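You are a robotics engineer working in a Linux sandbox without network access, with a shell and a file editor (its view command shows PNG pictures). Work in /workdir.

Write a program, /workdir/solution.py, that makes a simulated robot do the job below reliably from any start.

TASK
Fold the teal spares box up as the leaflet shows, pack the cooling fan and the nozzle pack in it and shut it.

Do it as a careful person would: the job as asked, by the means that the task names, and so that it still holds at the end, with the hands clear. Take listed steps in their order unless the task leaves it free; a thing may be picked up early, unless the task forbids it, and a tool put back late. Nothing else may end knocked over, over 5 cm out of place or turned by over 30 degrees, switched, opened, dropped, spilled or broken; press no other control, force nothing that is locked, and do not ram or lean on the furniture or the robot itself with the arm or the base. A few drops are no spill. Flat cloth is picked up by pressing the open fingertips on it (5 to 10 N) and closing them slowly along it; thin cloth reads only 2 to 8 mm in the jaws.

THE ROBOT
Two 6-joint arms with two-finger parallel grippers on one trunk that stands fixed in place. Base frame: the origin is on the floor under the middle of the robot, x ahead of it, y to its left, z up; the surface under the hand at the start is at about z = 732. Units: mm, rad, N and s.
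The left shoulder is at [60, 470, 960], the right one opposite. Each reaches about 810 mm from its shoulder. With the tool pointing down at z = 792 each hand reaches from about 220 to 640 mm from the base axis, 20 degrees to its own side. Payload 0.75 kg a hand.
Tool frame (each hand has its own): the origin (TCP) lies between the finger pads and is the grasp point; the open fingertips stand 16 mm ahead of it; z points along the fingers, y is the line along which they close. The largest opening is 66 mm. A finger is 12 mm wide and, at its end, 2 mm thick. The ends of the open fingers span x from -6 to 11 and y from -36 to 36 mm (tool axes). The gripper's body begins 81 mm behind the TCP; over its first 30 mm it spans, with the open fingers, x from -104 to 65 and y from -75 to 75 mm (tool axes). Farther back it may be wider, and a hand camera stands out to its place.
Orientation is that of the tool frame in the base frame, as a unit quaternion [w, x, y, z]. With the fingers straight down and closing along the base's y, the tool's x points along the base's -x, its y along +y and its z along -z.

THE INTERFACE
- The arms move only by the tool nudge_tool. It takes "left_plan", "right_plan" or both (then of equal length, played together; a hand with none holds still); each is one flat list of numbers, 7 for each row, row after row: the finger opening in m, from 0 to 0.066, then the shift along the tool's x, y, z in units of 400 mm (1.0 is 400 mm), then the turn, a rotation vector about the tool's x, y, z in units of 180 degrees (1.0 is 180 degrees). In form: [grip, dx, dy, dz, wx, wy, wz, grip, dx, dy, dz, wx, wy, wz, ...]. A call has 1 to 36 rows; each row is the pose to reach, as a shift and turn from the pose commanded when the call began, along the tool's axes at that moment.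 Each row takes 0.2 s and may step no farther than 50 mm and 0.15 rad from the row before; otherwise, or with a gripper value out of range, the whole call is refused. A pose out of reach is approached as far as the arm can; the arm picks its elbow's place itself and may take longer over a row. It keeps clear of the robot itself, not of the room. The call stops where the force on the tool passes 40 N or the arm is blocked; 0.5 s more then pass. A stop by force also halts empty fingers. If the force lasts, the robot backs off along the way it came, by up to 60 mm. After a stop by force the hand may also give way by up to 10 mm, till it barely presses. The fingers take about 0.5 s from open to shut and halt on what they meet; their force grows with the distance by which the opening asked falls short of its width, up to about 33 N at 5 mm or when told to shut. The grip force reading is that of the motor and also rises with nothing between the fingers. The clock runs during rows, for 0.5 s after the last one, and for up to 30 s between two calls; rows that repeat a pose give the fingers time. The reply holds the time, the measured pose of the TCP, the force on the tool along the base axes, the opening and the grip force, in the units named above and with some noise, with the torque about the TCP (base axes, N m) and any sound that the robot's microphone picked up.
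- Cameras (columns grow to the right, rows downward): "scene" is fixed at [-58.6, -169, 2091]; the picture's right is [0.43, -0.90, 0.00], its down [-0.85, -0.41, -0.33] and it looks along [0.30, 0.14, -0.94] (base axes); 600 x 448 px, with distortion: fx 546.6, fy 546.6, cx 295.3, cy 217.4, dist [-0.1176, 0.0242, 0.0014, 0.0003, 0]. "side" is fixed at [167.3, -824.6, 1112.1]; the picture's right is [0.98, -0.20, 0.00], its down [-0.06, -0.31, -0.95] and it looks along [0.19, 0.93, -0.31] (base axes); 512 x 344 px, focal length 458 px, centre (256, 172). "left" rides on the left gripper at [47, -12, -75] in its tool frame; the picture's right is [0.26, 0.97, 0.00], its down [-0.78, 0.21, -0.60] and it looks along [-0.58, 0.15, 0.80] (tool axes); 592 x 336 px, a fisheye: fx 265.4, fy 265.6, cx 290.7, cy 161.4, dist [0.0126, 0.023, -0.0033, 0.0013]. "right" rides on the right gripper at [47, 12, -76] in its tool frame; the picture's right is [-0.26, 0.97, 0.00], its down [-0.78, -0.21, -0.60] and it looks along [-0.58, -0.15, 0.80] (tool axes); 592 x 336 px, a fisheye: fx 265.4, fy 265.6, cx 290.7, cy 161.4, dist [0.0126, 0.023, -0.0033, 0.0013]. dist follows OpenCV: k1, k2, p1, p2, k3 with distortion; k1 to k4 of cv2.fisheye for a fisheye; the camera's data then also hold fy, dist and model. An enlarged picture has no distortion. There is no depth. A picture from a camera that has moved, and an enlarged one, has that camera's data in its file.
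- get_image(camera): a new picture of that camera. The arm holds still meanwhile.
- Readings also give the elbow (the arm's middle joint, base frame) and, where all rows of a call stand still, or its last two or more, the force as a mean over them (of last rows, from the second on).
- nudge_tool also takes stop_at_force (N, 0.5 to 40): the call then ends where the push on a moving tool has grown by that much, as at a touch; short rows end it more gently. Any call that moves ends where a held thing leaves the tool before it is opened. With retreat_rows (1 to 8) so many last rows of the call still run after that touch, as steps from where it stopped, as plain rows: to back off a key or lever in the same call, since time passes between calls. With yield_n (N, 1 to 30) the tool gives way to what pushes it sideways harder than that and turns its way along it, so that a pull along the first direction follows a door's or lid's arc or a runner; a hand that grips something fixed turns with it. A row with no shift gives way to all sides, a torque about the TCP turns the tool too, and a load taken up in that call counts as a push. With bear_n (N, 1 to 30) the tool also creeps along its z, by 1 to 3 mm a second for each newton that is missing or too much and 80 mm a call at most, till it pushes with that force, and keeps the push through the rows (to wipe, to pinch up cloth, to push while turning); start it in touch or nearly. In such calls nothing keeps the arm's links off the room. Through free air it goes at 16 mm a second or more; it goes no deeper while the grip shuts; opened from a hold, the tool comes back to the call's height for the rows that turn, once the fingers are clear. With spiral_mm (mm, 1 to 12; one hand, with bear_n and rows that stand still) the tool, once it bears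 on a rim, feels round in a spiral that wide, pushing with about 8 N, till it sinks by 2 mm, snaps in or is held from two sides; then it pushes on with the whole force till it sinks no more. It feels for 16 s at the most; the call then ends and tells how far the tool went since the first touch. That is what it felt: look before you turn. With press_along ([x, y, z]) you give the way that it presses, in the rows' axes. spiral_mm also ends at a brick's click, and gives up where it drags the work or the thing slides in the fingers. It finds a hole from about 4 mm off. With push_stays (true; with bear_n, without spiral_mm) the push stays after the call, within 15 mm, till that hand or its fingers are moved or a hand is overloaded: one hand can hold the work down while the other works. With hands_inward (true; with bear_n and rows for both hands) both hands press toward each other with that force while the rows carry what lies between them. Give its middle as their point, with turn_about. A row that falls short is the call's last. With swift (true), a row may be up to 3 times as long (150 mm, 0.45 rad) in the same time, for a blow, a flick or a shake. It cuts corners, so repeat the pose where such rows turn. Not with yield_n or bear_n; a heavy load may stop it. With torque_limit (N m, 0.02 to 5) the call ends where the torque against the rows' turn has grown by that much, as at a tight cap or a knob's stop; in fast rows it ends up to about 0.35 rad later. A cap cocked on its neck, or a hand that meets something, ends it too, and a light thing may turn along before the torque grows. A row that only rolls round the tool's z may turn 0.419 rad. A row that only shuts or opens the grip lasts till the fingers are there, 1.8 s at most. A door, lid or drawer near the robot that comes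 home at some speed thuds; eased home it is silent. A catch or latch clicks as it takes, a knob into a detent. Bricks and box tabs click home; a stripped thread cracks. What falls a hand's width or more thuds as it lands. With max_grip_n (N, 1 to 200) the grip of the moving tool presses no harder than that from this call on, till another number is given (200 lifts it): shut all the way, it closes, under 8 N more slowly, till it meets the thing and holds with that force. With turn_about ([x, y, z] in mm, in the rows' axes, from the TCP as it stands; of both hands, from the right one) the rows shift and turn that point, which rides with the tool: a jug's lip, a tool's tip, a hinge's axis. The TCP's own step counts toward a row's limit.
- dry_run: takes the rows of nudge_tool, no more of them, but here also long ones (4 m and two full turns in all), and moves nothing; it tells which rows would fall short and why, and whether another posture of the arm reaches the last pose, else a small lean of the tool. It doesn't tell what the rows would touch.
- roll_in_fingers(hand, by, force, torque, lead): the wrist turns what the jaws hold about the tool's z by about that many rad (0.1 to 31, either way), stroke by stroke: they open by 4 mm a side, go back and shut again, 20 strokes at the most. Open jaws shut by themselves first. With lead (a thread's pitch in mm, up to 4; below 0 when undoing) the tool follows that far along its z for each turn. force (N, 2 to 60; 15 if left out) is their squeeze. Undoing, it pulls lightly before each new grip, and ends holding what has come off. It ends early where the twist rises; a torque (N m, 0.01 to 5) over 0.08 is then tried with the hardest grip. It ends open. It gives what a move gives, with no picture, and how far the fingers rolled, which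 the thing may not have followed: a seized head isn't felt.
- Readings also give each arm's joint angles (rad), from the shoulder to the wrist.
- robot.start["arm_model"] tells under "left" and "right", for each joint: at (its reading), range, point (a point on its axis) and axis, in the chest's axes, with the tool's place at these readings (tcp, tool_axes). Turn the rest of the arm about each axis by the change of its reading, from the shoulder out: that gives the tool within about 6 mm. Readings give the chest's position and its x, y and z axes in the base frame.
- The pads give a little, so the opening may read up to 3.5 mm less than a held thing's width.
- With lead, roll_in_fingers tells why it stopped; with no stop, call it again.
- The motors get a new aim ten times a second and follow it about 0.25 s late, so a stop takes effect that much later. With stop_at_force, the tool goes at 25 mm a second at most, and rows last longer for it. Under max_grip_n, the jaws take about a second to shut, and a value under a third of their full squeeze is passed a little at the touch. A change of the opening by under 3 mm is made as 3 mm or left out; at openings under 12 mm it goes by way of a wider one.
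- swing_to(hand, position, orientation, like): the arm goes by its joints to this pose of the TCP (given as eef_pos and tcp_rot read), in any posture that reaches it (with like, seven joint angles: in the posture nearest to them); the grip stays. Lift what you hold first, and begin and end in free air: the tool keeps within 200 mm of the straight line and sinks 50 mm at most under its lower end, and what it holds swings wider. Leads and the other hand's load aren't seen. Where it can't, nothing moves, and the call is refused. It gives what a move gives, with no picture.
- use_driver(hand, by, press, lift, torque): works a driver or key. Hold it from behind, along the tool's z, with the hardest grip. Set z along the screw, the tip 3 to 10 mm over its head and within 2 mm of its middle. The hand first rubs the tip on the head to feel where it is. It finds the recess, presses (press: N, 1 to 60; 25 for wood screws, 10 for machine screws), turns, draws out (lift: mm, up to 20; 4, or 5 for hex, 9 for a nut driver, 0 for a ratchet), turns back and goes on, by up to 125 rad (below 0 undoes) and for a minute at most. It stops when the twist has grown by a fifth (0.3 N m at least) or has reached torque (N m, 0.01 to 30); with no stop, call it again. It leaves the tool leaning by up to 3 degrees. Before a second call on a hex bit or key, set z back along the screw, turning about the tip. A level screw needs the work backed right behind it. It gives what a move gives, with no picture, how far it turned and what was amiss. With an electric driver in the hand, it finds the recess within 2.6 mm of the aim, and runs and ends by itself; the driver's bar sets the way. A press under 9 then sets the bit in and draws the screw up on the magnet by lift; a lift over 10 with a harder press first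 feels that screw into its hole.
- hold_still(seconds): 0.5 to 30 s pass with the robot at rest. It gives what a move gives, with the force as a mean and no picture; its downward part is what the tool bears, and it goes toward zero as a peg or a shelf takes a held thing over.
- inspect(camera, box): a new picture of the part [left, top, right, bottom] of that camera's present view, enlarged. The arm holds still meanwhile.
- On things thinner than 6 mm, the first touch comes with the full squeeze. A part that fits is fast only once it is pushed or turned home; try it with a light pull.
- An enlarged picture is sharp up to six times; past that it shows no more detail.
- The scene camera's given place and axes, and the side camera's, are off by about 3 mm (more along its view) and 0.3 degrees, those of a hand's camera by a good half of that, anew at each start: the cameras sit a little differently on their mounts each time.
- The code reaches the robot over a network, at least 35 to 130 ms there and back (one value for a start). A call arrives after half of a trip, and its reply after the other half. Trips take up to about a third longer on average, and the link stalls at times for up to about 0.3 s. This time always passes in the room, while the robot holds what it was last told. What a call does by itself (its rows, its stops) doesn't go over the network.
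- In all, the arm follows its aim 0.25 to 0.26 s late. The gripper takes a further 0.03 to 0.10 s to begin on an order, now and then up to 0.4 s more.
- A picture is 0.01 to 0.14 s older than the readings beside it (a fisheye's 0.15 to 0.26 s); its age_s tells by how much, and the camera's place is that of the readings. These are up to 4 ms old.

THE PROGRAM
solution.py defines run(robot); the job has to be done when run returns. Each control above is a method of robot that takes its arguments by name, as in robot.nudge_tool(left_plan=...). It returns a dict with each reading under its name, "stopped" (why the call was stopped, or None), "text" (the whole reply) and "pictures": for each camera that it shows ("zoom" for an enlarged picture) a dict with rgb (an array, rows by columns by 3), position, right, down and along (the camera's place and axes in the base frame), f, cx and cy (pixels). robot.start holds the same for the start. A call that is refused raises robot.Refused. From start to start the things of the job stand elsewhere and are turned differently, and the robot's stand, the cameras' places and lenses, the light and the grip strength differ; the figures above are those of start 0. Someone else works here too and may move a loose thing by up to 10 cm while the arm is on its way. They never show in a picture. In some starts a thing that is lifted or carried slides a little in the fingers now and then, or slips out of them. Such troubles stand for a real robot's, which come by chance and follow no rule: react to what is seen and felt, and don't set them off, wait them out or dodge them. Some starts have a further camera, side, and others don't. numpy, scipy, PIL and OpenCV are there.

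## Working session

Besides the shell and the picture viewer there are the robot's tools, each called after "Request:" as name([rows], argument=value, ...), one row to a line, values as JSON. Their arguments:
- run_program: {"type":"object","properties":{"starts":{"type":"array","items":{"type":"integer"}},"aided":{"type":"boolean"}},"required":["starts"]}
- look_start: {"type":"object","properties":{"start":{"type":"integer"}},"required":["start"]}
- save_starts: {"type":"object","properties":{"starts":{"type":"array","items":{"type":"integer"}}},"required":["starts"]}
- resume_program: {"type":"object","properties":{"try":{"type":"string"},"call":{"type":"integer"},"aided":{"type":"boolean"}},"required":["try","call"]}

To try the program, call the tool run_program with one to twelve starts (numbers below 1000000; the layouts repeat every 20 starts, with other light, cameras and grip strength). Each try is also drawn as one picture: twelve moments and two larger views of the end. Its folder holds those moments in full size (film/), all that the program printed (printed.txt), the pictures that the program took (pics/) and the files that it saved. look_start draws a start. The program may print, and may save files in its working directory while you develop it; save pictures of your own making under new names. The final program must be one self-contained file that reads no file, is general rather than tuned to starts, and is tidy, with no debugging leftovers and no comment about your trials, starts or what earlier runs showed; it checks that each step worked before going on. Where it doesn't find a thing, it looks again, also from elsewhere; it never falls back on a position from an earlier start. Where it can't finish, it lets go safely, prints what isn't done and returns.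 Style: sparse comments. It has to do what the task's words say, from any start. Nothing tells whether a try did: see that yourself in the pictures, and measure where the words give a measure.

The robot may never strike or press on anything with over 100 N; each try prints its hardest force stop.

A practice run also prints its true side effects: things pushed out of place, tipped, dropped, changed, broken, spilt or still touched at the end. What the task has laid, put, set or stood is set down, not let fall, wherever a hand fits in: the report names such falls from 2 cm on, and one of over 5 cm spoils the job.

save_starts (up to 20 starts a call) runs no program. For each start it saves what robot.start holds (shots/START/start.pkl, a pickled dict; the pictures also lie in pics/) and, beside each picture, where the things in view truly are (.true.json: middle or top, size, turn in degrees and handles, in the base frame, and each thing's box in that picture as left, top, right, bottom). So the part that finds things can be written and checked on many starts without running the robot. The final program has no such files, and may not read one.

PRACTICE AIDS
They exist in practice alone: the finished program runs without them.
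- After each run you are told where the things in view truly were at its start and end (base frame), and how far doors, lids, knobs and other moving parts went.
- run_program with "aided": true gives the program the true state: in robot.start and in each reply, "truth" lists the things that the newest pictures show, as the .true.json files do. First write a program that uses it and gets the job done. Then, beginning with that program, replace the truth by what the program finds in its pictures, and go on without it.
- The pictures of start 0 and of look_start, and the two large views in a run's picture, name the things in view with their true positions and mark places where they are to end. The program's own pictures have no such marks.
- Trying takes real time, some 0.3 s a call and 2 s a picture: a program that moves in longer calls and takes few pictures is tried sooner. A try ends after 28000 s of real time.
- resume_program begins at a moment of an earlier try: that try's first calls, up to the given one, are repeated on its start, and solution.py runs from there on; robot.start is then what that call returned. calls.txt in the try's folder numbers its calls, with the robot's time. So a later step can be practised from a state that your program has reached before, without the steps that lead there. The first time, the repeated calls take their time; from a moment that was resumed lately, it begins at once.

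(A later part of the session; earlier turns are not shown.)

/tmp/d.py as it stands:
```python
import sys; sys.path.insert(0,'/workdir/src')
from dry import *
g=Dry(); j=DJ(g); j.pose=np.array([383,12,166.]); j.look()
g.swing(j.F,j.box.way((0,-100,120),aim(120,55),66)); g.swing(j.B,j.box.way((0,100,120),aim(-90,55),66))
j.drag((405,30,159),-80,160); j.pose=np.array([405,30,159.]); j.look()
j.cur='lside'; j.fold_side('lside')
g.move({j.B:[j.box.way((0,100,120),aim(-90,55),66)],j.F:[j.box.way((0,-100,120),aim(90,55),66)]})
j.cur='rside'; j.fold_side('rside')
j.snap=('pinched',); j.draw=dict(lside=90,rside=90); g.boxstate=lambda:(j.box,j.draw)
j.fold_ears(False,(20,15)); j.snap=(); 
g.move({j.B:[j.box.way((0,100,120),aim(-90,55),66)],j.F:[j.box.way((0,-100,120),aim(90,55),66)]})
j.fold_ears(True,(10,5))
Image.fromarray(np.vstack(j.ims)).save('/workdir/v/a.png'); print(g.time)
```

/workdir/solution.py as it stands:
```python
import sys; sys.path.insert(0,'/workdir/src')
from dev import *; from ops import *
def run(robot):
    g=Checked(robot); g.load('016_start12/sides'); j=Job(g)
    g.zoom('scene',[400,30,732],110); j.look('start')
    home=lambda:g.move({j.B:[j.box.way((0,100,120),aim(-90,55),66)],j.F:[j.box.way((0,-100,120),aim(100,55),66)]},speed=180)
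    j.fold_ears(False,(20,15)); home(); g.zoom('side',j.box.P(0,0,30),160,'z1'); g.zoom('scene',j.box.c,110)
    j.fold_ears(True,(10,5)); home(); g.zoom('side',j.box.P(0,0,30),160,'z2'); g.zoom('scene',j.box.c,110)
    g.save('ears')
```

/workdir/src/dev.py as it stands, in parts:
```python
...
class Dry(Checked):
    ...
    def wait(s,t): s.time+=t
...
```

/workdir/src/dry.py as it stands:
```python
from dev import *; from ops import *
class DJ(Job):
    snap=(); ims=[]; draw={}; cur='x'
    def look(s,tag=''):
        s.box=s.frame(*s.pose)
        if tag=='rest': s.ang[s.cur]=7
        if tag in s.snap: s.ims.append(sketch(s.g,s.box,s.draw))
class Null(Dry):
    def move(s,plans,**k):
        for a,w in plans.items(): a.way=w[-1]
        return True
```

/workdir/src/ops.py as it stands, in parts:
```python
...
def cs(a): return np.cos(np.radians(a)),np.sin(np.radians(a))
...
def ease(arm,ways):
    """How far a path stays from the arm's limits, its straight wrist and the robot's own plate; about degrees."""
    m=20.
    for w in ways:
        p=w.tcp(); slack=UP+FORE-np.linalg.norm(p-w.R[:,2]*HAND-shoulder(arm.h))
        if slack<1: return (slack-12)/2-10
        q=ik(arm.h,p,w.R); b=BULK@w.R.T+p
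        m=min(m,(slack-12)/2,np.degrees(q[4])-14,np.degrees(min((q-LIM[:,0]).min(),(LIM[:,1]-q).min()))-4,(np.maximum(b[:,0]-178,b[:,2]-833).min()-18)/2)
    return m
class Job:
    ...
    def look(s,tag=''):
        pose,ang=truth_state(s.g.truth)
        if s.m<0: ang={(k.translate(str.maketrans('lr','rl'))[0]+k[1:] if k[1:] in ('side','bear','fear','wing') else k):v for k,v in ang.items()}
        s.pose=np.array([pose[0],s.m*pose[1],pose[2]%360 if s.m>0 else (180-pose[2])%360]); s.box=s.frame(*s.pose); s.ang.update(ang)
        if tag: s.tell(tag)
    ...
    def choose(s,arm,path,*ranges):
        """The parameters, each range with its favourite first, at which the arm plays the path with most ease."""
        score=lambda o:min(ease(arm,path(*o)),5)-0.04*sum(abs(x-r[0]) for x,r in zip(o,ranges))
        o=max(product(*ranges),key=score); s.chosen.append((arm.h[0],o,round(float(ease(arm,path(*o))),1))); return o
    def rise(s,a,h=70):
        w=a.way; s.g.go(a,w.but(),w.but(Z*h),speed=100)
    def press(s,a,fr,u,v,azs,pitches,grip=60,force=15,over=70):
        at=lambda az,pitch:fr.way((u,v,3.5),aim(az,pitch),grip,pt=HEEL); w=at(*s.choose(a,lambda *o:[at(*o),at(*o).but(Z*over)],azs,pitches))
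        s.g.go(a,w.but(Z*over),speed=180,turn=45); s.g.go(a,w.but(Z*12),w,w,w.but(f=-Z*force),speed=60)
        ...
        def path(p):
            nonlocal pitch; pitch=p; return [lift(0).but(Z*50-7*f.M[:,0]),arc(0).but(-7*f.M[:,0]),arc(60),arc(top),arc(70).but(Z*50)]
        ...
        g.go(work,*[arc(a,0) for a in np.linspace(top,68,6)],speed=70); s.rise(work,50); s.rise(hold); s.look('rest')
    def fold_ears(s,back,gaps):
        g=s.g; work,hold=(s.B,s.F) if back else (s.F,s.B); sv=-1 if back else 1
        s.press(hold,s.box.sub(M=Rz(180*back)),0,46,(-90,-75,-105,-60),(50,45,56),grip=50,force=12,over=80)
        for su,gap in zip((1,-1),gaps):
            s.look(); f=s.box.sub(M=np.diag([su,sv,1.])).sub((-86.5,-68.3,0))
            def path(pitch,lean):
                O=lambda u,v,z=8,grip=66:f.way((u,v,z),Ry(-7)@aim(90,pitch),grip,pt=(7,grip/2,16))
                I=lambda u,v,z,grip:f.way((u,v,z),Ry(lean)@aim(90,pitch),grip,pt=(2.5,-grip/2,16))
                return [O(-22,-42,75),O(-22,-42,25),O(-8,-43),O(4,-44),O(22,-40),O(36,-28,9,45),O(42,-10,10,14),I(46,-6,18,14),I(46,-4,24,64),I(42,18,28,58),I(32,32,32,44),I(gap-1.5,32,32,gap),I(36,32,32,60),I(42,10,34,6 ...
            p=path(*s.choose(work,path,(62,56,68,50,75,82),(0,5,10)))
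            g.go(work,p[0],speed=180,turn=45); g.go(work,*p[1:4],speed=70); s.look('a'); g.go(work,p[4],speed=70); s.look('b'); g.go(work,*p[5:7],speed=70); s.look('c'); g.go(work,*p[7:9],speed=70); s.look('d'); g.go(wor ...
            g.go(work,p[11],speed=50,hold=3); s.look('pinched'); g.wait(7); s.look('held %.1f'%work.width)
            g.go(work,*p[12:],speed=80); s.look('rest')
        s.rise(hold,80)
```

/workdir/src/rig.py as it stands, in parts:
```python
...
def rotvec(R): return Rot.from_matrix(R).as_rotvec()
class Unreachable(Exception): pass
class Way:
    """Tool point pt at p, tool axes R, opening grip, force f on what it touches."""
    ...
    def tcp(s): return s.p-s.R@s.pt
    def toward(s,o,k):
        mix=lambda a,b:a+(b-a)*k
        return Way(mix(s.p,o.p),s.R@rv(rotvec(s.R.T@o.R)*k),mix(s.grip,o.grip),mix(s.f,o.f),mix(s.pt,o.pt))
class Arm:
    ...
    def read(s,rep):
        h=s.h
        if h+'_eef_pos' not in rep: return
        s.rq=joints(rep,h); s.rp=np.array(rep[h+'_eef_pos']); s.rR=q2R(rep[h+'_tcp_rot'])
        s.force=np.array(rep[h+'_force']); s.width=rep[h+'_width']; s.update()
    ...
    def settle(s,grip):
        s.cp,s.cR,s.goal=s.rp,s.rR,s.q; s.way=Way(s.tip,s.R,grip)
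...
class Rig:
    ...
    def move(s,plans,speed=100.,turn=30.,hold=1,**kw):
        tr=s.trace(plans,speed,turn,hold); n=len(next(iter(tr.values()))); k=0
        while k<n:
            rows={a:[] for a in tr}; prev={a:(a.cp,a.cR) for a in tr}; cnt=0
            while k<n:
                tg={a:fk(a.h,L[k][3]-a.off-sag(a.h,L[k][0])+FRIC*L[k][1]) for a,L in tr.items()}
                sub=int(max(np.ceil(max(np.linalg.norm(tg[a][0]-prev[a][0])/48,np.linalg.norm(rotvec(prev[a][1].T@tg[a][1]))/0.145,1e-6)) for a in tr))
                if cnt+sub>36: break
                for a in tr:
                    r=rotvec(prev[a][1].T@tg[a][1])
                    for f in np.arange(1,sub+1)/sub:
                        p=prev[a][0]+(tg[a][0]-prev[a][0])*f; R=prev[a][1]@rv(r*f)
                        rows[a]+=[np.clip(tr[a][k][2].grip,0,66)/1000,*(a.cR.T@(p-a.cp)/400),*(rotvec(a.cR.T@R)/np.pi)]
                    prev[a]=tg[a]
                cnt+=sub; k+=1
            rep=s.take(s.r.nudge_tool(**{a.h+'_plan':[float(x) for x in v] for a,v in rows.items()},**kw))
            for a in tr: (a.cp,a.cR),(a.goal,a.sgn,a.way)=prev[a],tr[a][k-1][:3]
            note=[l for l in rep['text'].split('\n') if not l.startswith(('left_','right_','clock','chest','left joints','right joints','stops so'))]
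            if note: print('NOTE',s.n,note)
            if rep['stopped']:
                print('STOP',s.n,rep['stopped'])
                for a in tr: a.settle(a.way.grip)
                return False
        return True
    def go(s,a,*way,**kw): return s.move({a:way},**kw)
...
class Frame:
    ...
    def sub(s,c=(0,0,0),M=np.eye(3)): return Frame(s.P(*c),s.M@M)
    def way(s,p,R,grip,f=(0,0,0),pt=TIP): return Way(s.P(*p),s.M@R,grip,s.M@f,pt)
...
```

```bash
cd /workdir; python3 - <<'E'
s=open('src/ops.py').read()
s=s[:s.index("            def path(pitch,lean):")]+'''            def path(pitch,low,az):
                O=lambda u,v,z=9,grip=66:f.way((u,v,z),Ry(-7)@aim(90,pitch),grip,pt=(7,grip/2,16))
                def C(a,z=12,n=2):
                    c,sn=cs(a); return f.way((41*sn-5*c,-41*c-5*sn,z),aim(np.interp(a,(90,140),(95,az)),low),0,(n*c,n*sn,0))
                return [O(-22,-42,75),O(-22,-42,25),O(-8,-43),O(4,-44),O(20,-40),O(33,-28,9,45),*[C(a) for a in np.linspace(88,top,5)],*[C(a,n=0) for a in (130,105,80)],C(74,70,0)]
            p=path(*s.choose(work,path,(62,56,68,50,75,82),(50,46,55),(125,118,132)))
            g.go(work,p[0],speed=180,turn=45); g.go(work,*p[1:7],speed=70); s.look('c'); g.go(work,*p[7:9],speed=70); s.look('d'); g.go(work,*p[9:11],speed=70); s.look('swept')
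            g.wait(7); s.look('held')
            g.go(work,*p[11:],speed=80); s.look('rest')
        s.rise(hold,80)
'''
s=s.replace("for su,gap in zip((1,-1),gaps):","for su in (1,-1):").replace("def fold_ears(s,back,gaps):","def fold_ears(s,back,top=160):")
open('src/ops.py','w').write(s)
E
sed -i 's/,(20,15))/)/; s/,(10,5))/)/; s/pinched/swept/' /tmp/d.py solution.py; echo "print(j.chosen[-6:])" >> /tmp/d.py; python3 /tmp/d.py
```

```text
TIGHT fold_ears:79 {'q5': '9 '}
TIGHT fold_ears:81 {'q5': '9 '}Traceback (most recent call last):
  File "/tmp/d.py", line 12, in <module>
    j.fold_ears(True)
    ~~~~~~~~~~~^^^^^^
  File "/workdir/src/ops.py", line 79, in fold_ears
    g.go(work,p[0],speed=180,turn=45); g.go(work,*p[1:7],speed=70); s.look('c'); g.go(work,*p[7:9],speed=70); s.look('d'); g.go(work,*p[9:11],speed=70); s.look('swept')
    ~~~~^^^^^^^^^^^^^^^^^^^^^^^^^^^^^
  File "/workdir/src/rig.py", line 88, in go
    def go(s,a,*way,**kw): return s.move({a:way},**kw)
                                  ~~~~~~^^^^^^^^^^^^^^
  File "/workdir/src/dev.py", line 70, in move
    tr=s.trace(plans,speed,turn,hold)
  File "/workdir/src/dev.py", line 59, in trace
    tr=super().trace(*a); f=[x for x in traceback.extract_stack() if 'ops' in x.filename or 'solution' in x.filename or 'tmp' in x.filename][-1]
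  File "/workdir/src/rig.py", line 60, in trace
    if q is None or not okq(q-a.off,0.02): raise Unreachable(f'{a.h} hand cannot reach {w.p.round()} {q}')
                                           ^^^^^^^^^^^^^^^^^^^^^^^^^^^^^^^^^^^^^^^^^^^^^^^^^^^^^^^^^^^^^^^
rig.Unreachable: right hand cannot reach [303. -42. 806.] [ 1.   0.5  1.8  3.1 -0.5  3. ]
```

```bash
cd /workdir; python3 - <<'E'
s=open('src/ops.py').read()
s=s.replace("aim(np.interp(a,(90,140),(95,az)),low)","aim(az,low)").replace("(50,46,55),(125,118,132)))","(50,46,55),(130,122,138)))")
s=s.replace("    for w in ways:\n        p=w.tcp()","    for w in ways+[a.toward(b,k) for a,b in zip(ways,ways[1:]) if np.abs(a.R-b.R).max()>0.2 for k in (.25,.5,.75)]:\n        p=w.tcp()")
open('src/ops.py','w').write(s)
E
time python3 /tmp/d.py
```

```text
156.8
[('r', (-75, 50), 10.6), ('l', (62, 50, 130), 1.5), ('l', (62, 50, 130), 9.1), ('l', (-90, 50), 15.8), ('r', (82, 55, 138), 6.8), ('r', (82, 50, 130), 3.7)]
real	0m2.282s
user	0m2.394s
sys	0m0.072s
```

Request:
resume_program(try="016_start12", call=70, aided=true)

```text
start 12: the program ran to its end; ended at 223 s after 37 calls; force stops 0; side effects: none; picture: runs/018_start12/film.png
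truly, at the start (base frame, mm): teal spares box middle [383.0, 12.0, 733.0], turned 166.0 degrees; cooling fan middle [305.0, 317.0, 742.0], turned -106.0 degrees; teal spares box inside top [382.0, 11.0, 735.0], turned 166.0 degrees; nozzle pack middle [529.0, -314.0, 741.0], turned -128.0 degrees; teal spares box right front ear middle [297.0, 135.0, 733.0], turned to -0.0 degrees (shut 90.0, open 0.0); teal spares box front wall middle [407.0, 108.0, 733.0], turned to -0.0 degrees (shut 90.0, open 0.0); teal spares box wall top middle [414.0, 137.0, 733.0], turned to -0.0 degrees (shut 90.0, open 0.0); teal spares box back wall middle [358.0, -83.0, 733.0], turned to -0.0 degrees (shut 90.0, open 0.0); teal spares box inner wall middle [421.0, 165.0, 733.0], turned to -0.0 degrees (shut 90.0, open 0.0); teal spares box lid middle [336.0, -173.0, 733.0], turned to -0.0 degrees (shut 90.0, open 0.0); teal spares box right side middle [273.0, 40.0, 733.0], turned to -0.0 degrees (shut 90.0, open 0.0); teal spares box right back ear middle [249.0, -54.0, 733.0], turned to 0.0 degrees (shut 90.0, open 0.0); teal spares box right lid wing middle [236.0, -151.0, 733.0], turned to 0.0 degrees (shut 90.0, open 0.0); teal spares box left back ear middle [468.0, -110.0, 733.0], turned to 0.0 degrees (shut 90.0, open 0.0); teal spares box left lid wing middle [434.0, -201.0, 733.0], turned to 0.0 degrees (shut 90.0, open 0.0); teal spares box lid flap middle [314.0, -259.0, 733.0], turned to 0.0 degrees (shut 90.0, open 0.0)
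truly, at the end (base frame, mm): teal spares box middle [428.0, -7.0, 734.0], turned 134.0 degrees; cooling fan middle [305.0, 317.0, 742.0], turned -106.0 degrees; teal spares box inside top [427.0, -8.0, 735.0], turned 134.0 degrees; nozzle pack middle [529.0, -314.0, 741.0], turned -128.0 degrees; teal spares box left front ear middle [543.0, -1.0, 767.0], turned to 51.5 degrees (shut 90.0, open 0.0); teal spares box left back ear middle [418.0, -122.0, 767.0], turned to 49.7 degrees (shut 90.0, open 0.0); teal spares box right back ear middle [313.0, -14.0, 766.0], turned to 50.1 degrees (shut 90.0, open 0.0); teal spares box front wall middle [499.0, 61.0, 734.0], turned to 0.1 degrees (shut 90.0, open 0.0); teal spares box wall top middle [520.0, 82.0, 734.0], turned to 0.1 degrees (shut 90.0, open 0.0); teal spares box back wall middle [357.0, -75.0, 734.0], turned to 0.0 degrees (shut 90.0, open 0.0); teal spares box right front ear middle [433.0, 128.0, 759.0], turned to 6.5 degrees (shut 90.0, open 0.0); teal spares box inner wall middle [541.0, 103.0, 734.0], turned to 0.1 degrees (shut 90.0, open 0.0); teal spares box lid middle [291.0, -140.0, 734.0], turned to -0.1 degrees (shut 90.0, open 0.0); teal spares box left side middle [495.0, -76.0, 758.0], turned to 67.7 degrees (shut 90.0, open 0.0); teal spares box right side middle [361.0, 62.0, 758.0], turned to 68.8 degrees (shut 90.0, open 0.0); teal spares box left lid wing middle [359.0, -215.0, 734.0], turned to 1.3 degrees (shut 90.0, open 0.0)
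truly, parts that move: teal spares box right front ear turns from 90 (shut) to 0 (open) degrees: -0 at the start, -0.5 to 23.5 on the way, 6.5 at the end; teal spares box front wall turns from 90 (shut) to 0 (open) degrees: -0 at the start, -0 to 0.3 on the way, 0.1 at the end; teal spares box wall top turns from 90 (shut) to 0 (open) degrees: -0 at the start, -0 to 0.1 on the way, 0.1 at the end; teal spares box back wall turns from 90 (shut) to 0 (open) degrees: -0 at the start, -0.3 to 2.3 on the way, 0 at the end; teal spares box inner wall turns from 90 (shut) to 0 (open) degrees: -0 at the start, -0 to 0.1 on the way, 0.1 at the end; teal spares box lid turns from 90 (shut) to 0 (open) degrees: -0 at the start, -0.3 to 2.7 on the way, -0.1 at the end; teal spares box right side turns from 90 (shut) to 0 (open) degrees: -0 at the start, -0 to 88.3 on the way, 68.8 at the end; teal spares box right back ear turns from 90 (shut) to 0 (open) degrees: 0 at the start, -0.5 to 50.1 on the way, 50.1 at the end
start 71 [405.7  24.2 158.1]  {'rside': 82, 'lside': 81} F [ 0  1 -2] [ 5 -1  0] B [1 2 0] [-3 -5 -1]
TIGHT fold_ears:79 {'lim': '4 j1'}
c 75 [410.5  19.9 155. ]  {'lside': 88, 'lfear': 78} F [ 3 -1 -6] [-2 -2  0] B [-3  4  0] [-1  2 17]
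NOTE 76 ['stopped in row 3 (left hand): the held thing left the tool; the commanded pose is now the measured one']
STOP 76 stopped in row 3 (left hand): the held thing left the tool; the commanded pose is now the measured one
d 76 [416.3  15.4 150.8]  {'lside': 76, 'lfear': 54} F [0 0 0] [1 1 0] B [-6  4  0] [1 1 1]
swept 77 [416.2  15.5 150.8]  {'lfear': 52} F [-9  0 18] [ 5 -1  2] B [-6  4  0] [0 2 1]
held 78 [416.2  15.5 150.8]  {} F [-9  1 18] [ 3 -2  2] B [-6  3  1] [ 0  1 -1]
rest 79 [416.2  15.5 150.8]  {} F [-3  1 12] [-4  0 -3] B [-6  3  1] [0 0 1]
c 81 [439.5 -19.2 143.5]  {'rside': 88, 'rfear': 24} F [-9  2 14] [ 6 -1  1] B [-6  3  1] [1 1 2]
d 82 [411.1 -41.4 138.7]  {'rfear': 19} F [-7  4 14] [-8 -1  0] B [-7  2  1] [1 0 0]
swept 83 [390.  -44.9 140.3]  {'rfear': 21} F [-6  2 14] [-6 -1  0] B [-6  2  1] [0 1 0]
held 84 [388.8 -45.3 140.3]  {} F [-5  3 15] [-7 -1 -3] B [-6  2  1] [1 0 1]
rest 85 [414.   -6.3 133.6] 6 {'rside': 85, 'rfear': 14, 'back': 2, 'lid': 3} F [  2   4 -18] [-17   1 -13] B [-1 -3 12] [ 3 -2  8]
TIGHT <lambda>:6 {'reach': '15 left', 'q5': '11 '}
c 93 [427.3  -7.2 132.9]  {'rside': 79, 'lside': 68, 'lbear': 98, 'rfear': 8, 'back': 0, 'lid': 0} F [ 4 -4 -2] [0 0 5] B [  5 -16  28] [1 3 4]
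d 94 [427.2  -7.1 132.9]  {'lbear': 50} F [ 4 -4 -2] [ 0 -1  6] B [ -4 -12  24] [-1  5  1]
swept 95 [427.2  -7.1 132.9]  {} F [ 4 -4 -2] [ 0 -1  6] B [ -8 -10  23] [-1  5  2]
held 96 [427.2  -7.1 132.9]  {} F [ 4 -4 -2] [0 0 7] B [ -8 -11  24] [-1  2  1]
rest 97 [427.2  -7.1 132.9]  {} F [ 4 -4 -2] [1 0 6] B [ -2 -10  22] [ 2 -5 -2]
TIGHT fold_ears:79 {'hands': '14 blk-blk'}
c 99 [427.7  -6.8 134.1]  {'rside': 69, 'rbear': 50, 'rfear': 6} F [ 5 -4 -2] [ 4 -1  8] B [ -3 -16  26] [0 0 2]
d 100 [427.7  -6.8 134.1]  {} F [ 5 -4 -2] [ 2 -1  8] B [ -2 -15  27] [0 5 1]
swept 101 [427.7  -6.8 134.1]  {} F [ 5 -4 -2] [ 2 -1  8] B [ -1 -13  27] [-1  5  1]
held 102 [427.7  -6.8 134.1]  {} F [ 5 -4 -2] [0 0 9] B [  0 -14  27] [0 3 1]
rest 103 [427.7  -6.9 134.1]  {} F [ 5 -3 -2] [ 1 -1  8] B [ -4 -11  22] [ 0 -4 -3]
TIGHT <lambda>:6 {'reach': '5 left', 'q5': '13 '}
SAVED ears 107
```

```bash
cd /workdir; python3 - <<'E'
s=open('src/ops.py').read()
s=s.replace("O(33,-28,9,45),*[C(a) for a in np.linspace(88,top,5)]","O(33,-28,9,50),O(42,-10,10,46),O(43,4,11,46),O(43,4,11,0),*[C(a) for a in np.linspace(100,top,5)]")
s=s.replace("g.go(work,*p[1:7],speed=70); s.look('c'); g.go(work,*p[7:9],speed=70); s.look('d'); g.go(work,*p[9:11],speed=70); s.look('swept')","g.go(work,*p[1:8],speed=70); s.look('c'); g.go(work,*p[8:10],speed=70); s.look('d'); g.go(work,*p[10:12],speed=70); s.look('e'); g.go(work,*p[12:14],speed=70); s.look('swept')")
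s=s.replace("g.go(work,*p[11:],speed=80)","g.go(work,*p[14:],speed=80)")
open('src/ops.py','w').write(s)
s=open('src/rig.py').read()
s=s.replace("""                for a in tr: a.settle(a.way.grip)
                return False""","""                for a in s.a.values(): a.settle(a.way.grip)
                raise Stopped(rep['stopped'])""").replace("class Unreachable(Exception): pass","class Unreachable(Exception): pass\nclass Stopped(Exception): pass")
open('src/rig.py','w').write(s)
E
python3 /tmp/d.py; cat solution.py
```

```text
TIGHT fold_ears:79 {'hands': '6 blk-blk'}
TIGHT fold_ears:79 {'hands': '6 blk-blk'}
163.99999999999997
[('r', (-75, 50), 10.6), ('l', (62, 50, 130), 1.5), ('l', (62, 50, 130), 9.1), ('l', (-90, 50), 15.8), ('r', (75, 55, 138), 5.7), ('r', (82, 50, 130), 3.7)]
import sys; sys.path.insert(0,'/workdir/src')
from dev import *; from ops import *
def run(robot):
    g=Checked(robot); g.load('016_start12/sides'); j=Job(g)
    g.zoom('scene',[400,30,732],110); j.look('start')
    home=lambda:g.move({j.B:[j.box.way((0,100,120),aim(-90,55),66)],j.F:[j.box.way((0,-100,120),aim(100,55),66)]},speed=180)
    j.fold_ears(False); home(); g.zoom('side',j.box.P(0,0,30),160,'z1'); g.zoom('scene',j.box.c,110)
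    j.fold_ears(True); home(); g.zoom('side',j.box.P(0,0,30),160,'z2'); g.zoom('scene',j.box.c,110)
    g.save('ears')
```

Request:
resume_program(try="016_start12", call=70, aided=true)

```text
start 12: the program ran to its end; ended at 230 s after 41 calls; force stops 0; side effects: none; picture: runs/019_start12/film.png
truly, at the start (base frame, mm): teal spares box middle [383.0, 12.0, 733.0], turned 166.0 degrees; cooling fan middle [305.0, 317.0, 742.0], turned -106.0 degrees; teal spares box inside top [382.0, 11.0, 735.0], turned 166.0 degrees; nozzle pack middle [529.0, -314.0, 741.0], turned -128.0 degrees; teal spares box right front ear middle [297.0, 135.0, 733.0], turned to -0.0 degrees (shut 90.0, open 0.0); teal spares box front wall middle [407.0, 108.0, 733.0], turned to -0.0 degrees (shut 90.0, open 0.0); teal spares box wall top middle [414.0, 137.0, 733.0], turned to -0.0 degrees (shut 90.0, open 0.0); teal spares box back wall middle [358.0, -83.0, 733.0], turned to -0.0 degrees (shut 90.0, open 0.0); teal spares box inner wall middle [421.0, 165.0, 733.0], turned to -0.0 degrees (shut 90.0, open 0.0); teal spares box lid middle [336.0, -173.0, 733.0], turned to -0.0 degrees (shut 90.0, open 0.0); teal spares box right side middle [273.0, 40.0, 733.0], turned to -0.0 degrees (shut 90.0, open 0.0); teal spares box right back ear middle [249.0, -54.0, 733.0], turned to 0.0 degrees (shut 90.0, open 0.0); teal spares box right lid wing middle [236.0, -151.0, 733.0], turned to 0.0 degrees (shut 90.0, open 0.0); teal spares box left back ear middle [468.0, -110.0, 733.0], turned to 0.0 degrees (shut 90.0, open 0.0); teal spares box left lid wing middle [434.0, -201.0, 733.0], turned to 0.0 degrees (shut 90.0, open 0.0); teal spares box lid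 flap middle [314.0, -259.0, 733.0], turned to 0.0 degrees (shut 90.0, open 0.0)
truly, at the end (base frame, mm): teal spares box middle [411.0, 30.0, 734.0], turned 162.0 degrees; cooling fan middle [305.0, 317.0, 742.0], turned -106.0 degrees; teal spares box inside top [410.0, 29.0, 735.0], turned 162.0 degrees; nozzle pack middle [529.0, -314.0, 741.0], turned -128.0 degrees; teal spares box right back ear middle [322.0, -15.0, 770.0], turned to 86.9 degrees (shut 90.0, open 0.0); teal spares box left back ear middle [457.0, -57.0, 770.0], turned to 89.6 degrees (shut 90.0, open 0.0); teal spares box right front ear middle [365.0, 118.0, 770.0], turned to 87.6 degrees (shut 90.0, open 0.0); teal spares box back wall middle [381.0, -63.0, 734.0], turned to -0.0 degrees (shut 90.0, open 0.0); teal spares box left front ear middle [498.0, 71.0, 770.0], turned to 94.4 degrees (shut 90.0, open 0.0); teal spares box wall top middle [450.0, 152.0, 734.0], turned to 0.2 degrees (shut 90.0, open 0.0); teal spares box front wall middle [441.0, 124.0, 734.0], turned to 0.1 degrees (shut 90.0, open 0.0); teal spares box inner wall middle [459.0, 180.0, 734.0], turned to 0.2 degrees (shut 90.0, open 0.0); teal spares box lid middle [352.0, -152.0, 734.0], turned to -0.0 degrees (shut 90.0, open 0.0); teal spares box right side middle [318.0, 60.0, 758.0], turned to 66.4 degrees (shut 90.0, open 0.0); teal spares box left side middle [503.0, 0.0, 758.0], turned to 65.5 degrees (shut 90.0, open 0.0); teal spares box left lid wing middle [448.0, -186.0, 734.0], turned to 0.3 degrees (shut 90.0, open 0.0)
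truly, parts that move: teal spares box right front ear turns from 90 (shut) to 0 (open) degrees: -0 at the start, -0.5 to 151.4 on the way, 87.6 at the end; teal spares box front wall turns from 90 (shut) to 0 (open) degrees: -0 at the start, -0 to 0.2 on the way, 0.1 at the end; teal spares box wall top turns from 90 (shut) to 0 (open) degrees: -0 at the start, -0 to 0.2 on the way, 0.2 at the end; teal spares box back wall turns from 90 (shut) to 0 (open) degrees: -0 at the start, -0 to 0.1 on the way, -0 at the end; teal spares box inner wall turns from 90 (shut) to 0 (open) degrees: -0 at the start, -0 to 0.2 on the way, 0.2 at the end; teal spares box lid turns from 90 (shut) to 0 (open) degrees: -0 at the start, -0.1 to -0 on the way, -0 at the end; teal spares box right side turns from 90 (shut) to 0 (open) degrees: -0 at the start, -0 to 82.3 on the way, 66.4 at the end; teal spares box right back ear turns from 90 (shut) to 0 (open) degrees: 0 at the start, -0.5 to 147.6 on the way, 86.9 at the end
5.9  24.3 158.2]  {'lside': 79, 'lfear': 104} F [ 3  3 -1] [-4  1 -3] B [0 3 0] [-1 -2 15]
e 77 [405.9  24.1 158.1]  {'lfear': 130} F [0 1 1] [ 3 -2  3] B [0 3 0] [ 1 -2 14]
swept 78 [405.9  24.2 158.1]  {'lside': 71, 'lfear': 158} F [-2 -1  1] [ 6 -2  2] B [0 3 0] [ 0 -2 14]
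held 79 [405.9  24.1 158.1]  {'lfear': 159} F [-3  0  1] [3 0 2] B [0 3 0] [ 0 -2 14]
rest 80 [405.7  24.1 158.2]  {'lfear': 94} F [ 2  0 -3] [-3  0 -2] B [0 3 0] [ 0 -2 15]
c 82 [405.8  24.  158.2]  {'rfear': 106} F [ 0 -3  0] [ 4 -2  0] B [0 3 0] [ 0 -2 14]
d 83 [405.7  24.  158.2]  {'rside': 67, 'rfear': 104} F [0 4 1] [ 5 -2  1] B [0 3 0] [ 1 -2 15]
e 84 [405.7  24.  158.2]  {'rside': 63, 'rfear': 127} F [ 2  3 -1] [-7  1 -3] B [0 3 0] [ 0 -2 14]
swept 85 [405.7  24.  158.2]  {'rside': 48, 'rfear': 151} F [ 3  1 -3] [-8  2 -3] B [0 3 0] [ 0 -1 14]
held 86 [405.6  23.9 158.3]  {'rside': 46} F [ 3  1 -2] [-6  1 -4] B [0 3 0] [ 1  0 14]
rest 87 [405.6  23.9 158.2]  {'rside': 66, 'rfear': 89} F [ 0 -1 -3] [-7  1 -2] B [0 3 0] [ 1 -2 15]
TIGHT fold_ears:79 {'hands': '-2 blk-blk'}
c 95 [414.9  44.7 162.7]  {'rside': 74, 'lside': 81, 'lbear': 122, 'rfear': 117, 'lfear': 124} F [ 2  1 -3] [-3  3 14] B [-3  3 -1] [ 2 10  2]
TIGHT fold_ears:79 {'hands': '0 blk-blk'}
d 96 [415.   44.7 162.7]  {'lside': 70, 'lbear': 100, 'lfear': 123} F [ 2  1 -3] [-3  3 13] B [ 0 -2  3] [ 0 -1  0]
e 97 [414.9  44.8 162.7]  {'lside': 67, 'lbear': 124} F [ 2  1 -3] [-4  3 16] B [-1  0  1] [2 7 2]
swept 98 [414.9  44.8 162.7]  {'lside': 55, 'lbear': 151, 'lfear': 116} F [ 2  1 -3] [-3  3 14] B [0 1 0] [3 7 1]
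held 99 [415.   44.9 162.7]  {'lside': 53, 'lbear': 152, 'lfear': 115} F [ 2  0 -3] [-3  4 14] B [-1  0  0] [ 2  4 -1]
rest 100 [414.9  44.9 162.6]  {'lbear': 90} F [ 2  0 -3] [-2  3 14] B [ 1  0 -2] [-1 -4 -3]
TIGHT fold_ears:79 {'hands': '13 blk-blk'}
c 102 [414.9  45.  162.7]  {'rbear': 107} F [ 2  0 -3] [-2  3 15] B [ 1  3 -2] [2 7 2]
TIGHT fold_ears:79 {'hands': '14 blk-blk'}
d 103 [414.9  45.1 162.7]  {'rside': 69, 'rbear': 98, 'rfear': 116} F [ 2  0 -3] [-1  3 15] B [ 0 -2  1] [2 5 2]
e 104 [414.9  45.1 162.7]  {'rside': 64, 'rbear': 122, 'rfear': 114} F [ 2  0 -3] [-1  3 14] B [ 0 -1  1] [2 6 3]
swept 105 [414.9  45.2 162.7]  {'rside': 47, 'rbear': 145, 'rfear': 95} F [ 2  0 -3] [-1  3 14] B [0 1 1] [1 5 2]
held 106 [414.8  45.5 162.7]  {'rbear': 148} F [ 2  0 -3] [-1  3 15] B [1 0 0] [0 3 1]
rest 107 [414.8  45.5 162.7]  {'rbear': 87} F [ 2  0 -3] [-1  2 14] B [ 0  1 -1] [-1 -3 -3]
SAVED ears 111
```

```bash
cd /workdir; python3 - <<'E'
s=open('src/ops.py').read()
s=s[:s.index("    def fold_ears(")]+'''    def fold_ears(s,back,gap=18):
        g=s.g; work,hold=(s.B,s.F) if back else (s.F,s.B); sv=-1 if back else 1
        s.press(hold,s.box.sub(M=Rz(180*back)),0,92,(-90,-80,-100),(60,52,68,76),grip=60,force=14,over=80)
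        for su in (1,-1):
            s.look(); f=s.box.sub(M=np.diag([su,sv,1.])).sub((-86.5,-68.3,0))
            def path(pitch,steep,lean):
                O=lambda u,v,z=9,grip=66:f.way((u,v,z),Ry(-7)@aim(90,pitch),grip,pt=(7,grip/2,16))
                I=lambda u,v,az,grip,z=11:f.way((u,v,z),Ry(lean)@aim(az,steep),grip,pt=(2.5,-grip/2,16))
                return [O(-22,-42,75),O(-22,-42,25),O(-8,-43),O(4,-44),O(20,-40),O(33,-28,9,50),O(42,-10,10,46),O(43,4,11,46),O(43,4,11,0),I(45,2,108,0),I(45,2,108,66),I(45,3,84,66),I(45,4,84,52),
                        I(42,18,84,45),I(32,31,85,35),I(gap-1.5,38,86,gap),I(32,31,85,36),I(43,14,85,50),I(46,-8,85,62),I(46,-10,85,66,80)]
            p=path(*s.choose(work,path,(62,56,68,50,75,82),(70,64,76,58,82),(0,4,8)))
            g.go(work,p[0],speed=180,turn=45); g.go(work,*p[1:8],speed=70); s.look('c'); g.go(work,*p[8:11],speed=70); s.look('d'); g.go(work,*p[11:13],speed=70); s.look('e'); g.go(work,*p[13:16],speed=50); s.look('swept')
            g.wait(7); s.look('held')
            g.go(work,*p[16:],speed=80); s.look('rest')
        s.rise(hold,80)
'''
open('src/ops.py','w').write(s)
E
time python3 /tmp/d.py
```

```text
TIGHT fold_ears:79 {'hands': '8 blk-blk'}
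TIGHT fold_ears:81 {'hands': '8 blk-blk'}
TIGHT fold_ears:79 {'box': '6 r-1-rside'}
TIGHT fold_ears:79 {'box': '6 r-1-lside'}
TIGHT fold_ears:79 {'box': '6 r1-rside'}
167.00000000000006
[('r', (-90, 68), 10.6), ('l', (62, 70, 4), 1.5), ('l', (62, 70, 0), 20.0), ('l', (-90, 60), 18.9), ('r', (62, 70, 0), 12.5), ('r', (82, 70, 0), 3.7)]
real	0m4.499s
user	0m4.396s
sys	0m0.139s
```

```bash
cd /workdir; sed -i 's/M=Rz(180\*back)),0,92,/M=Rz(180*back)),0,106,/' src/ops.py; python3 /tmp/d.py
```

```text
TIGHT fold_ears:79 {'box': '6 r-1-rside'}
TIGHT fold_ears:79 {'box': '6 r-1-lside'}
TIGHT fold_ears:79 {'box': '6 r1-rside'}
166.80000000000004
[('r', (-90, 68), 8.9), ('l', (62, 70, 4), 1.5), ('l', (62, 70, 0), 20.0), ('l', (-90, 60), 19.3), ('r', (62, 70, 0), 12.5), ('r', (82, 70, 0), 3.7)]
```

Request:
resume_program(try="016_start12", call=70, aided=true)

```text
start 12: the program ran to its end; ended at 231 s after 41 calls; force stops 0; side effects: none; picture: runs/020_start12/film.png
truly, at the start (base frame, mm): teal spares box middle [383.0, 12.0, 733.0], turned 166.0 degrees; cooling fan middle [305.0, 317.0, 742.0], turned -106.0 degrees; teal spares box inside top [382.0, 11.0, 735.0], turned 166.0 degrees; nozzle pack middle [529.0, -314.0, 741.0], turned -128.0 degrees; teal spares box right front ear middle [297.0, 135.0, 733.0], turned to -0.0 degrees (shut 90.0, open 0.0); teal spares box front wall middle [407.0, 108.0, 733.0], turned to -0.0 degrees (shut 90.0, open 0.0); teal spares box wall top middle [414.0, 137.0, 733.0], turned to -0.0 degrees (shut 90.0, open 0.0); teal spares box back wall middle [358.0, -83.0, 733.0], turned to -0.0 degrees (shut 90.0, open 0.0); teal spares box inner wall middle [421.0, 165.0, 733.0], turned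 to -0.0 degrees (shut 90.0, open 0.0); teal spares box lid middle [336.0, -173.0, 733.0], turned to -0.0 degrees (shut 90.0, open 0.0); teal spares box right side middle [273.0, 40.0, 733.0], turned to -0.0 degrees (shut 90.0, open 0.0); teal spares box right back ear middle [249.0, -54.0, 733.0], turned to 0.0 degrees (shut 90.0, open 0.0); teal spares box right lid wing middle [236.0, -151.0, 733.0], turned to 0.0 degrees (shut 90.0, open 0.0); teal spares box left back ear middle [468.0, -110.0, 733.0], turned to 0.0 degrees (shut 90.0, open 0.0); teal spares box left lid wing middle [434.0, -201.0, 733.0], turned to 0.0 degrees (shut 90.0, open 0.0); teal spares box lid flap middle [314.0, -259.0, 733.0], turned to 0.0 degrees (shut 90.0, open 0.0)
truly, at the end (base frame, mm): teal spares box middle [408.0, 22.0, 734.0], turned 158.0 degrees; cooling fan middle [305.0, 317.0, 742.0], turned -106.0 degrees; teal spares box inside top [407.0, 20.0, 735.0], turned 158.0 degrees; nozzle pack middle [529.0, -314.0, 741.0], turned -128.0 degrees; teal spares box left back ear middle [438.0, -83.0, 763.0], turned to 53.7 degrees (shut 90.0, open 0.0); teal spares box right front ear middle [376.0, 131.0, 763.0], turned to 43.0 degrees (shut 90.0, open 0.0); teal spares box right back ear middle [314.0, -33.0, 763.0], turned to 52.6 degrees (shut 90.0, open 0.0); teal spares box left front ear middle [507.0, 79.0, 763.0], turned to 43.0 degrees (shut 90.0, open 0.0); teal spares box front wall middle [445.0, 113.0, 734.0], turned to -0.0 degrees (shut 90.0, open 0.0); teal spares box back wall middle [371.0, -69.0, 734.0], turned to 0.1 degrees (shut 90.0, open 0.0); teal spares box wall top middle [456.0, 141.0, 734.0], turned to 0.6 degrees (shut 90.0, open 0.0); teal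 spares box inner wall middle [467.0, 168.0, 734.0], turned to 0.3 degrees (shut 90.0, open 0.0); teal spares box lid middle [336.0, -155.0, 734.0], turned to -0.1 degrees (shut 90.0, open 0.0); teal spares box right side middle [324.0, 56.0, 760.0], turned to 82.0 degrees (shut 90.0, open 0.0); teal spares box left side middle [492.0, -12.0, 760.0], turned to 81.5 degrees (shut 90.0, open 0.0); teal spares box left lid wing middle [430.0, -197.0, 734.0], turned to 0.3 degrees (shut 90.0, open 0.0)
truly, parts that move: teal spares box right front ear turns from 90 (shut) to 0 (open) degrees: -0 at the start, -0.5 to 107.1 on the way, 43 at the end; teal spares box front wall turns from 90 (shut) to 0 (open) degrees: -0 at the start, -0.8 to 1 on the way, -0 at the end; teal spares box wall top turns from 90 (shut) to 0 (open) degrees: -0 at the start, -0 to 0.7 on the way, 0.6 at the end; teal spares box back wall turns from 90 (shut) to 0 (open) degrees: -0 at the start, -0.1 to 0.2 on the way, 0.1 at the end; teal spares box inner wall turns from 90 (shut) to 0 (open) degrees: -0 at the start, -0 to 0.4 on the way, 0.3 at the end; teal spares box lid turns from 90 (shut) to 0 (open) degrees: -0 at the start, -0.1 to 0.1 on the way, -0.1 at the end; teal spares box right side turns from 90 (shut) to 0 (open) degrees: -0 at the start, -0 to 86.7 on the way, 82 at the end; teal spares box right back ear turns from 90 (shut) to 0 (open) degrees: 0 at the start, -0.5 to 136.8 on the way, 52.6 at the end
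start 71 [405.7  24.2 158.1]  {'rside': 82, 'lside': 81} F [ 0  1 -2] [ 5 -1  0] B [1 2 0] [-3 -5 -1]
TIGHT fold_ears:79 {'lim': '4 j1'}
c 75 [405.4  24.1 158.3]  {'lfear': 107} F [ 1 -3 -4] [ 4 -2  1] B [0 4 0] [-2 -4 14]
d 76 [405.5  24.  158.2]  {'lside': 74, 'lfear': 55} F [0 0 0] [ 6 -1  0] B [0 4 0] [-1 -3 15]
e 77 [405.4  23.9 158.2]  {'lside': 83} F [ 1 -1 -2] [-9  1 -2] B [0 4 0] [-1 -2 14]
TIGHT fold_ears:79 {'lim': '4 j1'}
swept 78 [403.3  24.3 158.8]  {'lside': 86} F [ 0 -1  1] [ 9 -3  1] B [1 4 0] [-1 -3 15]
held 79 [403.3  24.3 158.8]  {} F [0 0 1] [ 5 -2  1] B [1 4 0] [-2 -3 16]
rest 80 [403.4  24.4 158.8]  {'lside': 82, 'front': 1} F [ 0  0 -1] [ 1  0 -2] B [1 4 0] [-1 -2 15]
c 82 [403.5  24.4 158.8]  {'rfear': 107} F [ 0 -2 -1] [ 3 -3  2] B [1 4 0] [-1 -3 15]
d 83 [403.5  24.3 158.8]  {'rside': 77, 'rfear': 56} F [ 0  1 -3] [-5  1 -2] B [1 4 0] [-1 -3 15]
e 84 [403.5  24.3 158.8]  {'rside': 79} F [ 1 -1 -2] [ 4 -2  2] B [1 4 0] [ 0 -2 16]
swept 85 [407.   21.8 157.6]  {'rside': 83} F [ 0 -1 -2] [-5  1 -4] B [-1  5  0] [-2  0 17]
held 86 [407.   21.8 157.6]  {} F [0 0 0] [-4  2 -3] B [-1  5  0] [-1 -1 17]
rest 87 [407.   21.9 157.6]  {'rfear': 53} F [ 0 -1 -2] [ 0  0 -3] B [-1  5  0] [-2  0 17]
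c 95 [405.9  19.8 157.5]  {'lbear': 106, 'rfear': 44, 'lfear': 48} F [ 1 -2 -3] [-5  3 14] B [ 0  1 -2] [1 5 4]
d 96 [405.9  19.9 157.5]  {'lside': 78, 'lbear': 54} F [ 2 -3 -3] [-4  3 14] B [1 1 0] [2 5 1]
e 97 [405.9  19.9 157.5]  {} F [ 2 -2 -3] [-5  3 14] B [-1  1  2] [-2 -2 -2]
swept 98 [404.6  21.2 156.9]  {'lside': 82, 'lfear': 43} F [ 2 -3 -3] [-5  1 15] B [-1  2 -1] [3 6 2]
held 99 [404.6  21.2 156.9]  {} F [ 3 -3 -3] [-4  2 13] B [-1  1 -1] [1 4 1]
rest 100 [404.5  21.2 156.9]  {} F [ 3 -3 -3] [-4  2 14] B [ 0  2 -3] [ 0 -1 -2]
c 102 [404.4  21.4 156.9]  {'rside': 87, 'rbear': 137, 'rfear': 40} F [ 3 -3 -3] [-3  2 15] B [1 3 0] [0 8 3]
d 103 [404.4  21.4 156.8]  {'rside': 72, 'rbear': 68, 'rfear': 43} F [ 3 -3 -3] [-4  2 13] B [-1  1 -1] [ 0 -6 -2]
e 104 [404.2  21.6 156.8]  {'rside': 81, 'rbear': 60} F [ 3 -3 -3] [-3  2 14] B [ 0  1 -1] [1 6 2]
swept 105 [408.1  22.4 158.1]  {'rside': 83, 'rbear': 53} F [ 2 -6 -3] [-2  0 14] B [-1  1 -1] [0 6 1]
held 106 [408.1  22.4 158.1]  {} F [ 2 -6 -3] [-3  1 15] B [ 0  0 -1] [1 4 2]
rest 107 [408.1  22.4 158.1]  {} F [ 2 -6 -3] [-2  0 15] B [-1  2 -1] [ 0  0 -3]
SAVED ears 111
```

```bash
cd /workdir; python3 - <<'E'
s=open('src/ops.py').read()
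s=s[:s.index("                return [O(-22,-42,75)")]+'''                return [O(-22,-42,75),O(-22,-42,25),O(-8,-43),O(4,-44),O(20,-40),O(33,-28),O(41,-10,10,46),O(42,2,11,46),O(38,-30,11,46),O(34,-56,12,46),I(24,-54,88,56),I(27,-36,88,56),I(37,-18,88,58),I(41,0,85,58),I(41,8,84,50),
                        I(39,20,84,42),I(31,31,85,34),I(gap-1.5,38,86,gap),I(30,31,85,34),I(40,16,85,46),I(42,-10,85,58),I(42,-12,85,62,80)]
            p=path(*s.choose(work,path,(62,56,68,50,75,82),(66,60,72,54,80),(0,4,8)))
            g.go(work,p[0],speed=180,turn=45); g.go(work,*p[1:8],speed=70); s.look('c'); g.go(work,*p[8:11],speed=90); s.look('d'); g.go(work,*p[11:15],speed=60); s.look('e'); g.go(work,*p[15:18],speed=40); s.look('swept')
            g.wait(7); s.look('held')
            g.go(work,*p[18:],speed=60); s.look('rest')
        s.rise(hold,80)
'''
s=s.replace("O(33,-28),O(41,-10,10,46)","O(33,-28,9,52),O(41,-10,10,46)")
open('src/ops.py','w').write(s)
E
python3 /tmp/d.py
```

```text
TIGHT fold_ears:79 {'box': '6 r1-lfear'}
TIGHT fold_ears:79 {'box': '6 r-1-rside'}
TIGHT fold_ears:79 {'box': '6 r-1-lside'}
TIGHT fold_ears:79 {'hands': '14 blk-blk'}
166.79999999999998
[('r', (-90, 68), 8.9), ('l', (62, 66, 4), 1.5), ('l', (62, 66, 0), 20.0), ('l', (-90, 60), 19.3), ('r', (62, 66, 0), 11.4), ('r', (82, 80, 8), 3.7)]
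```

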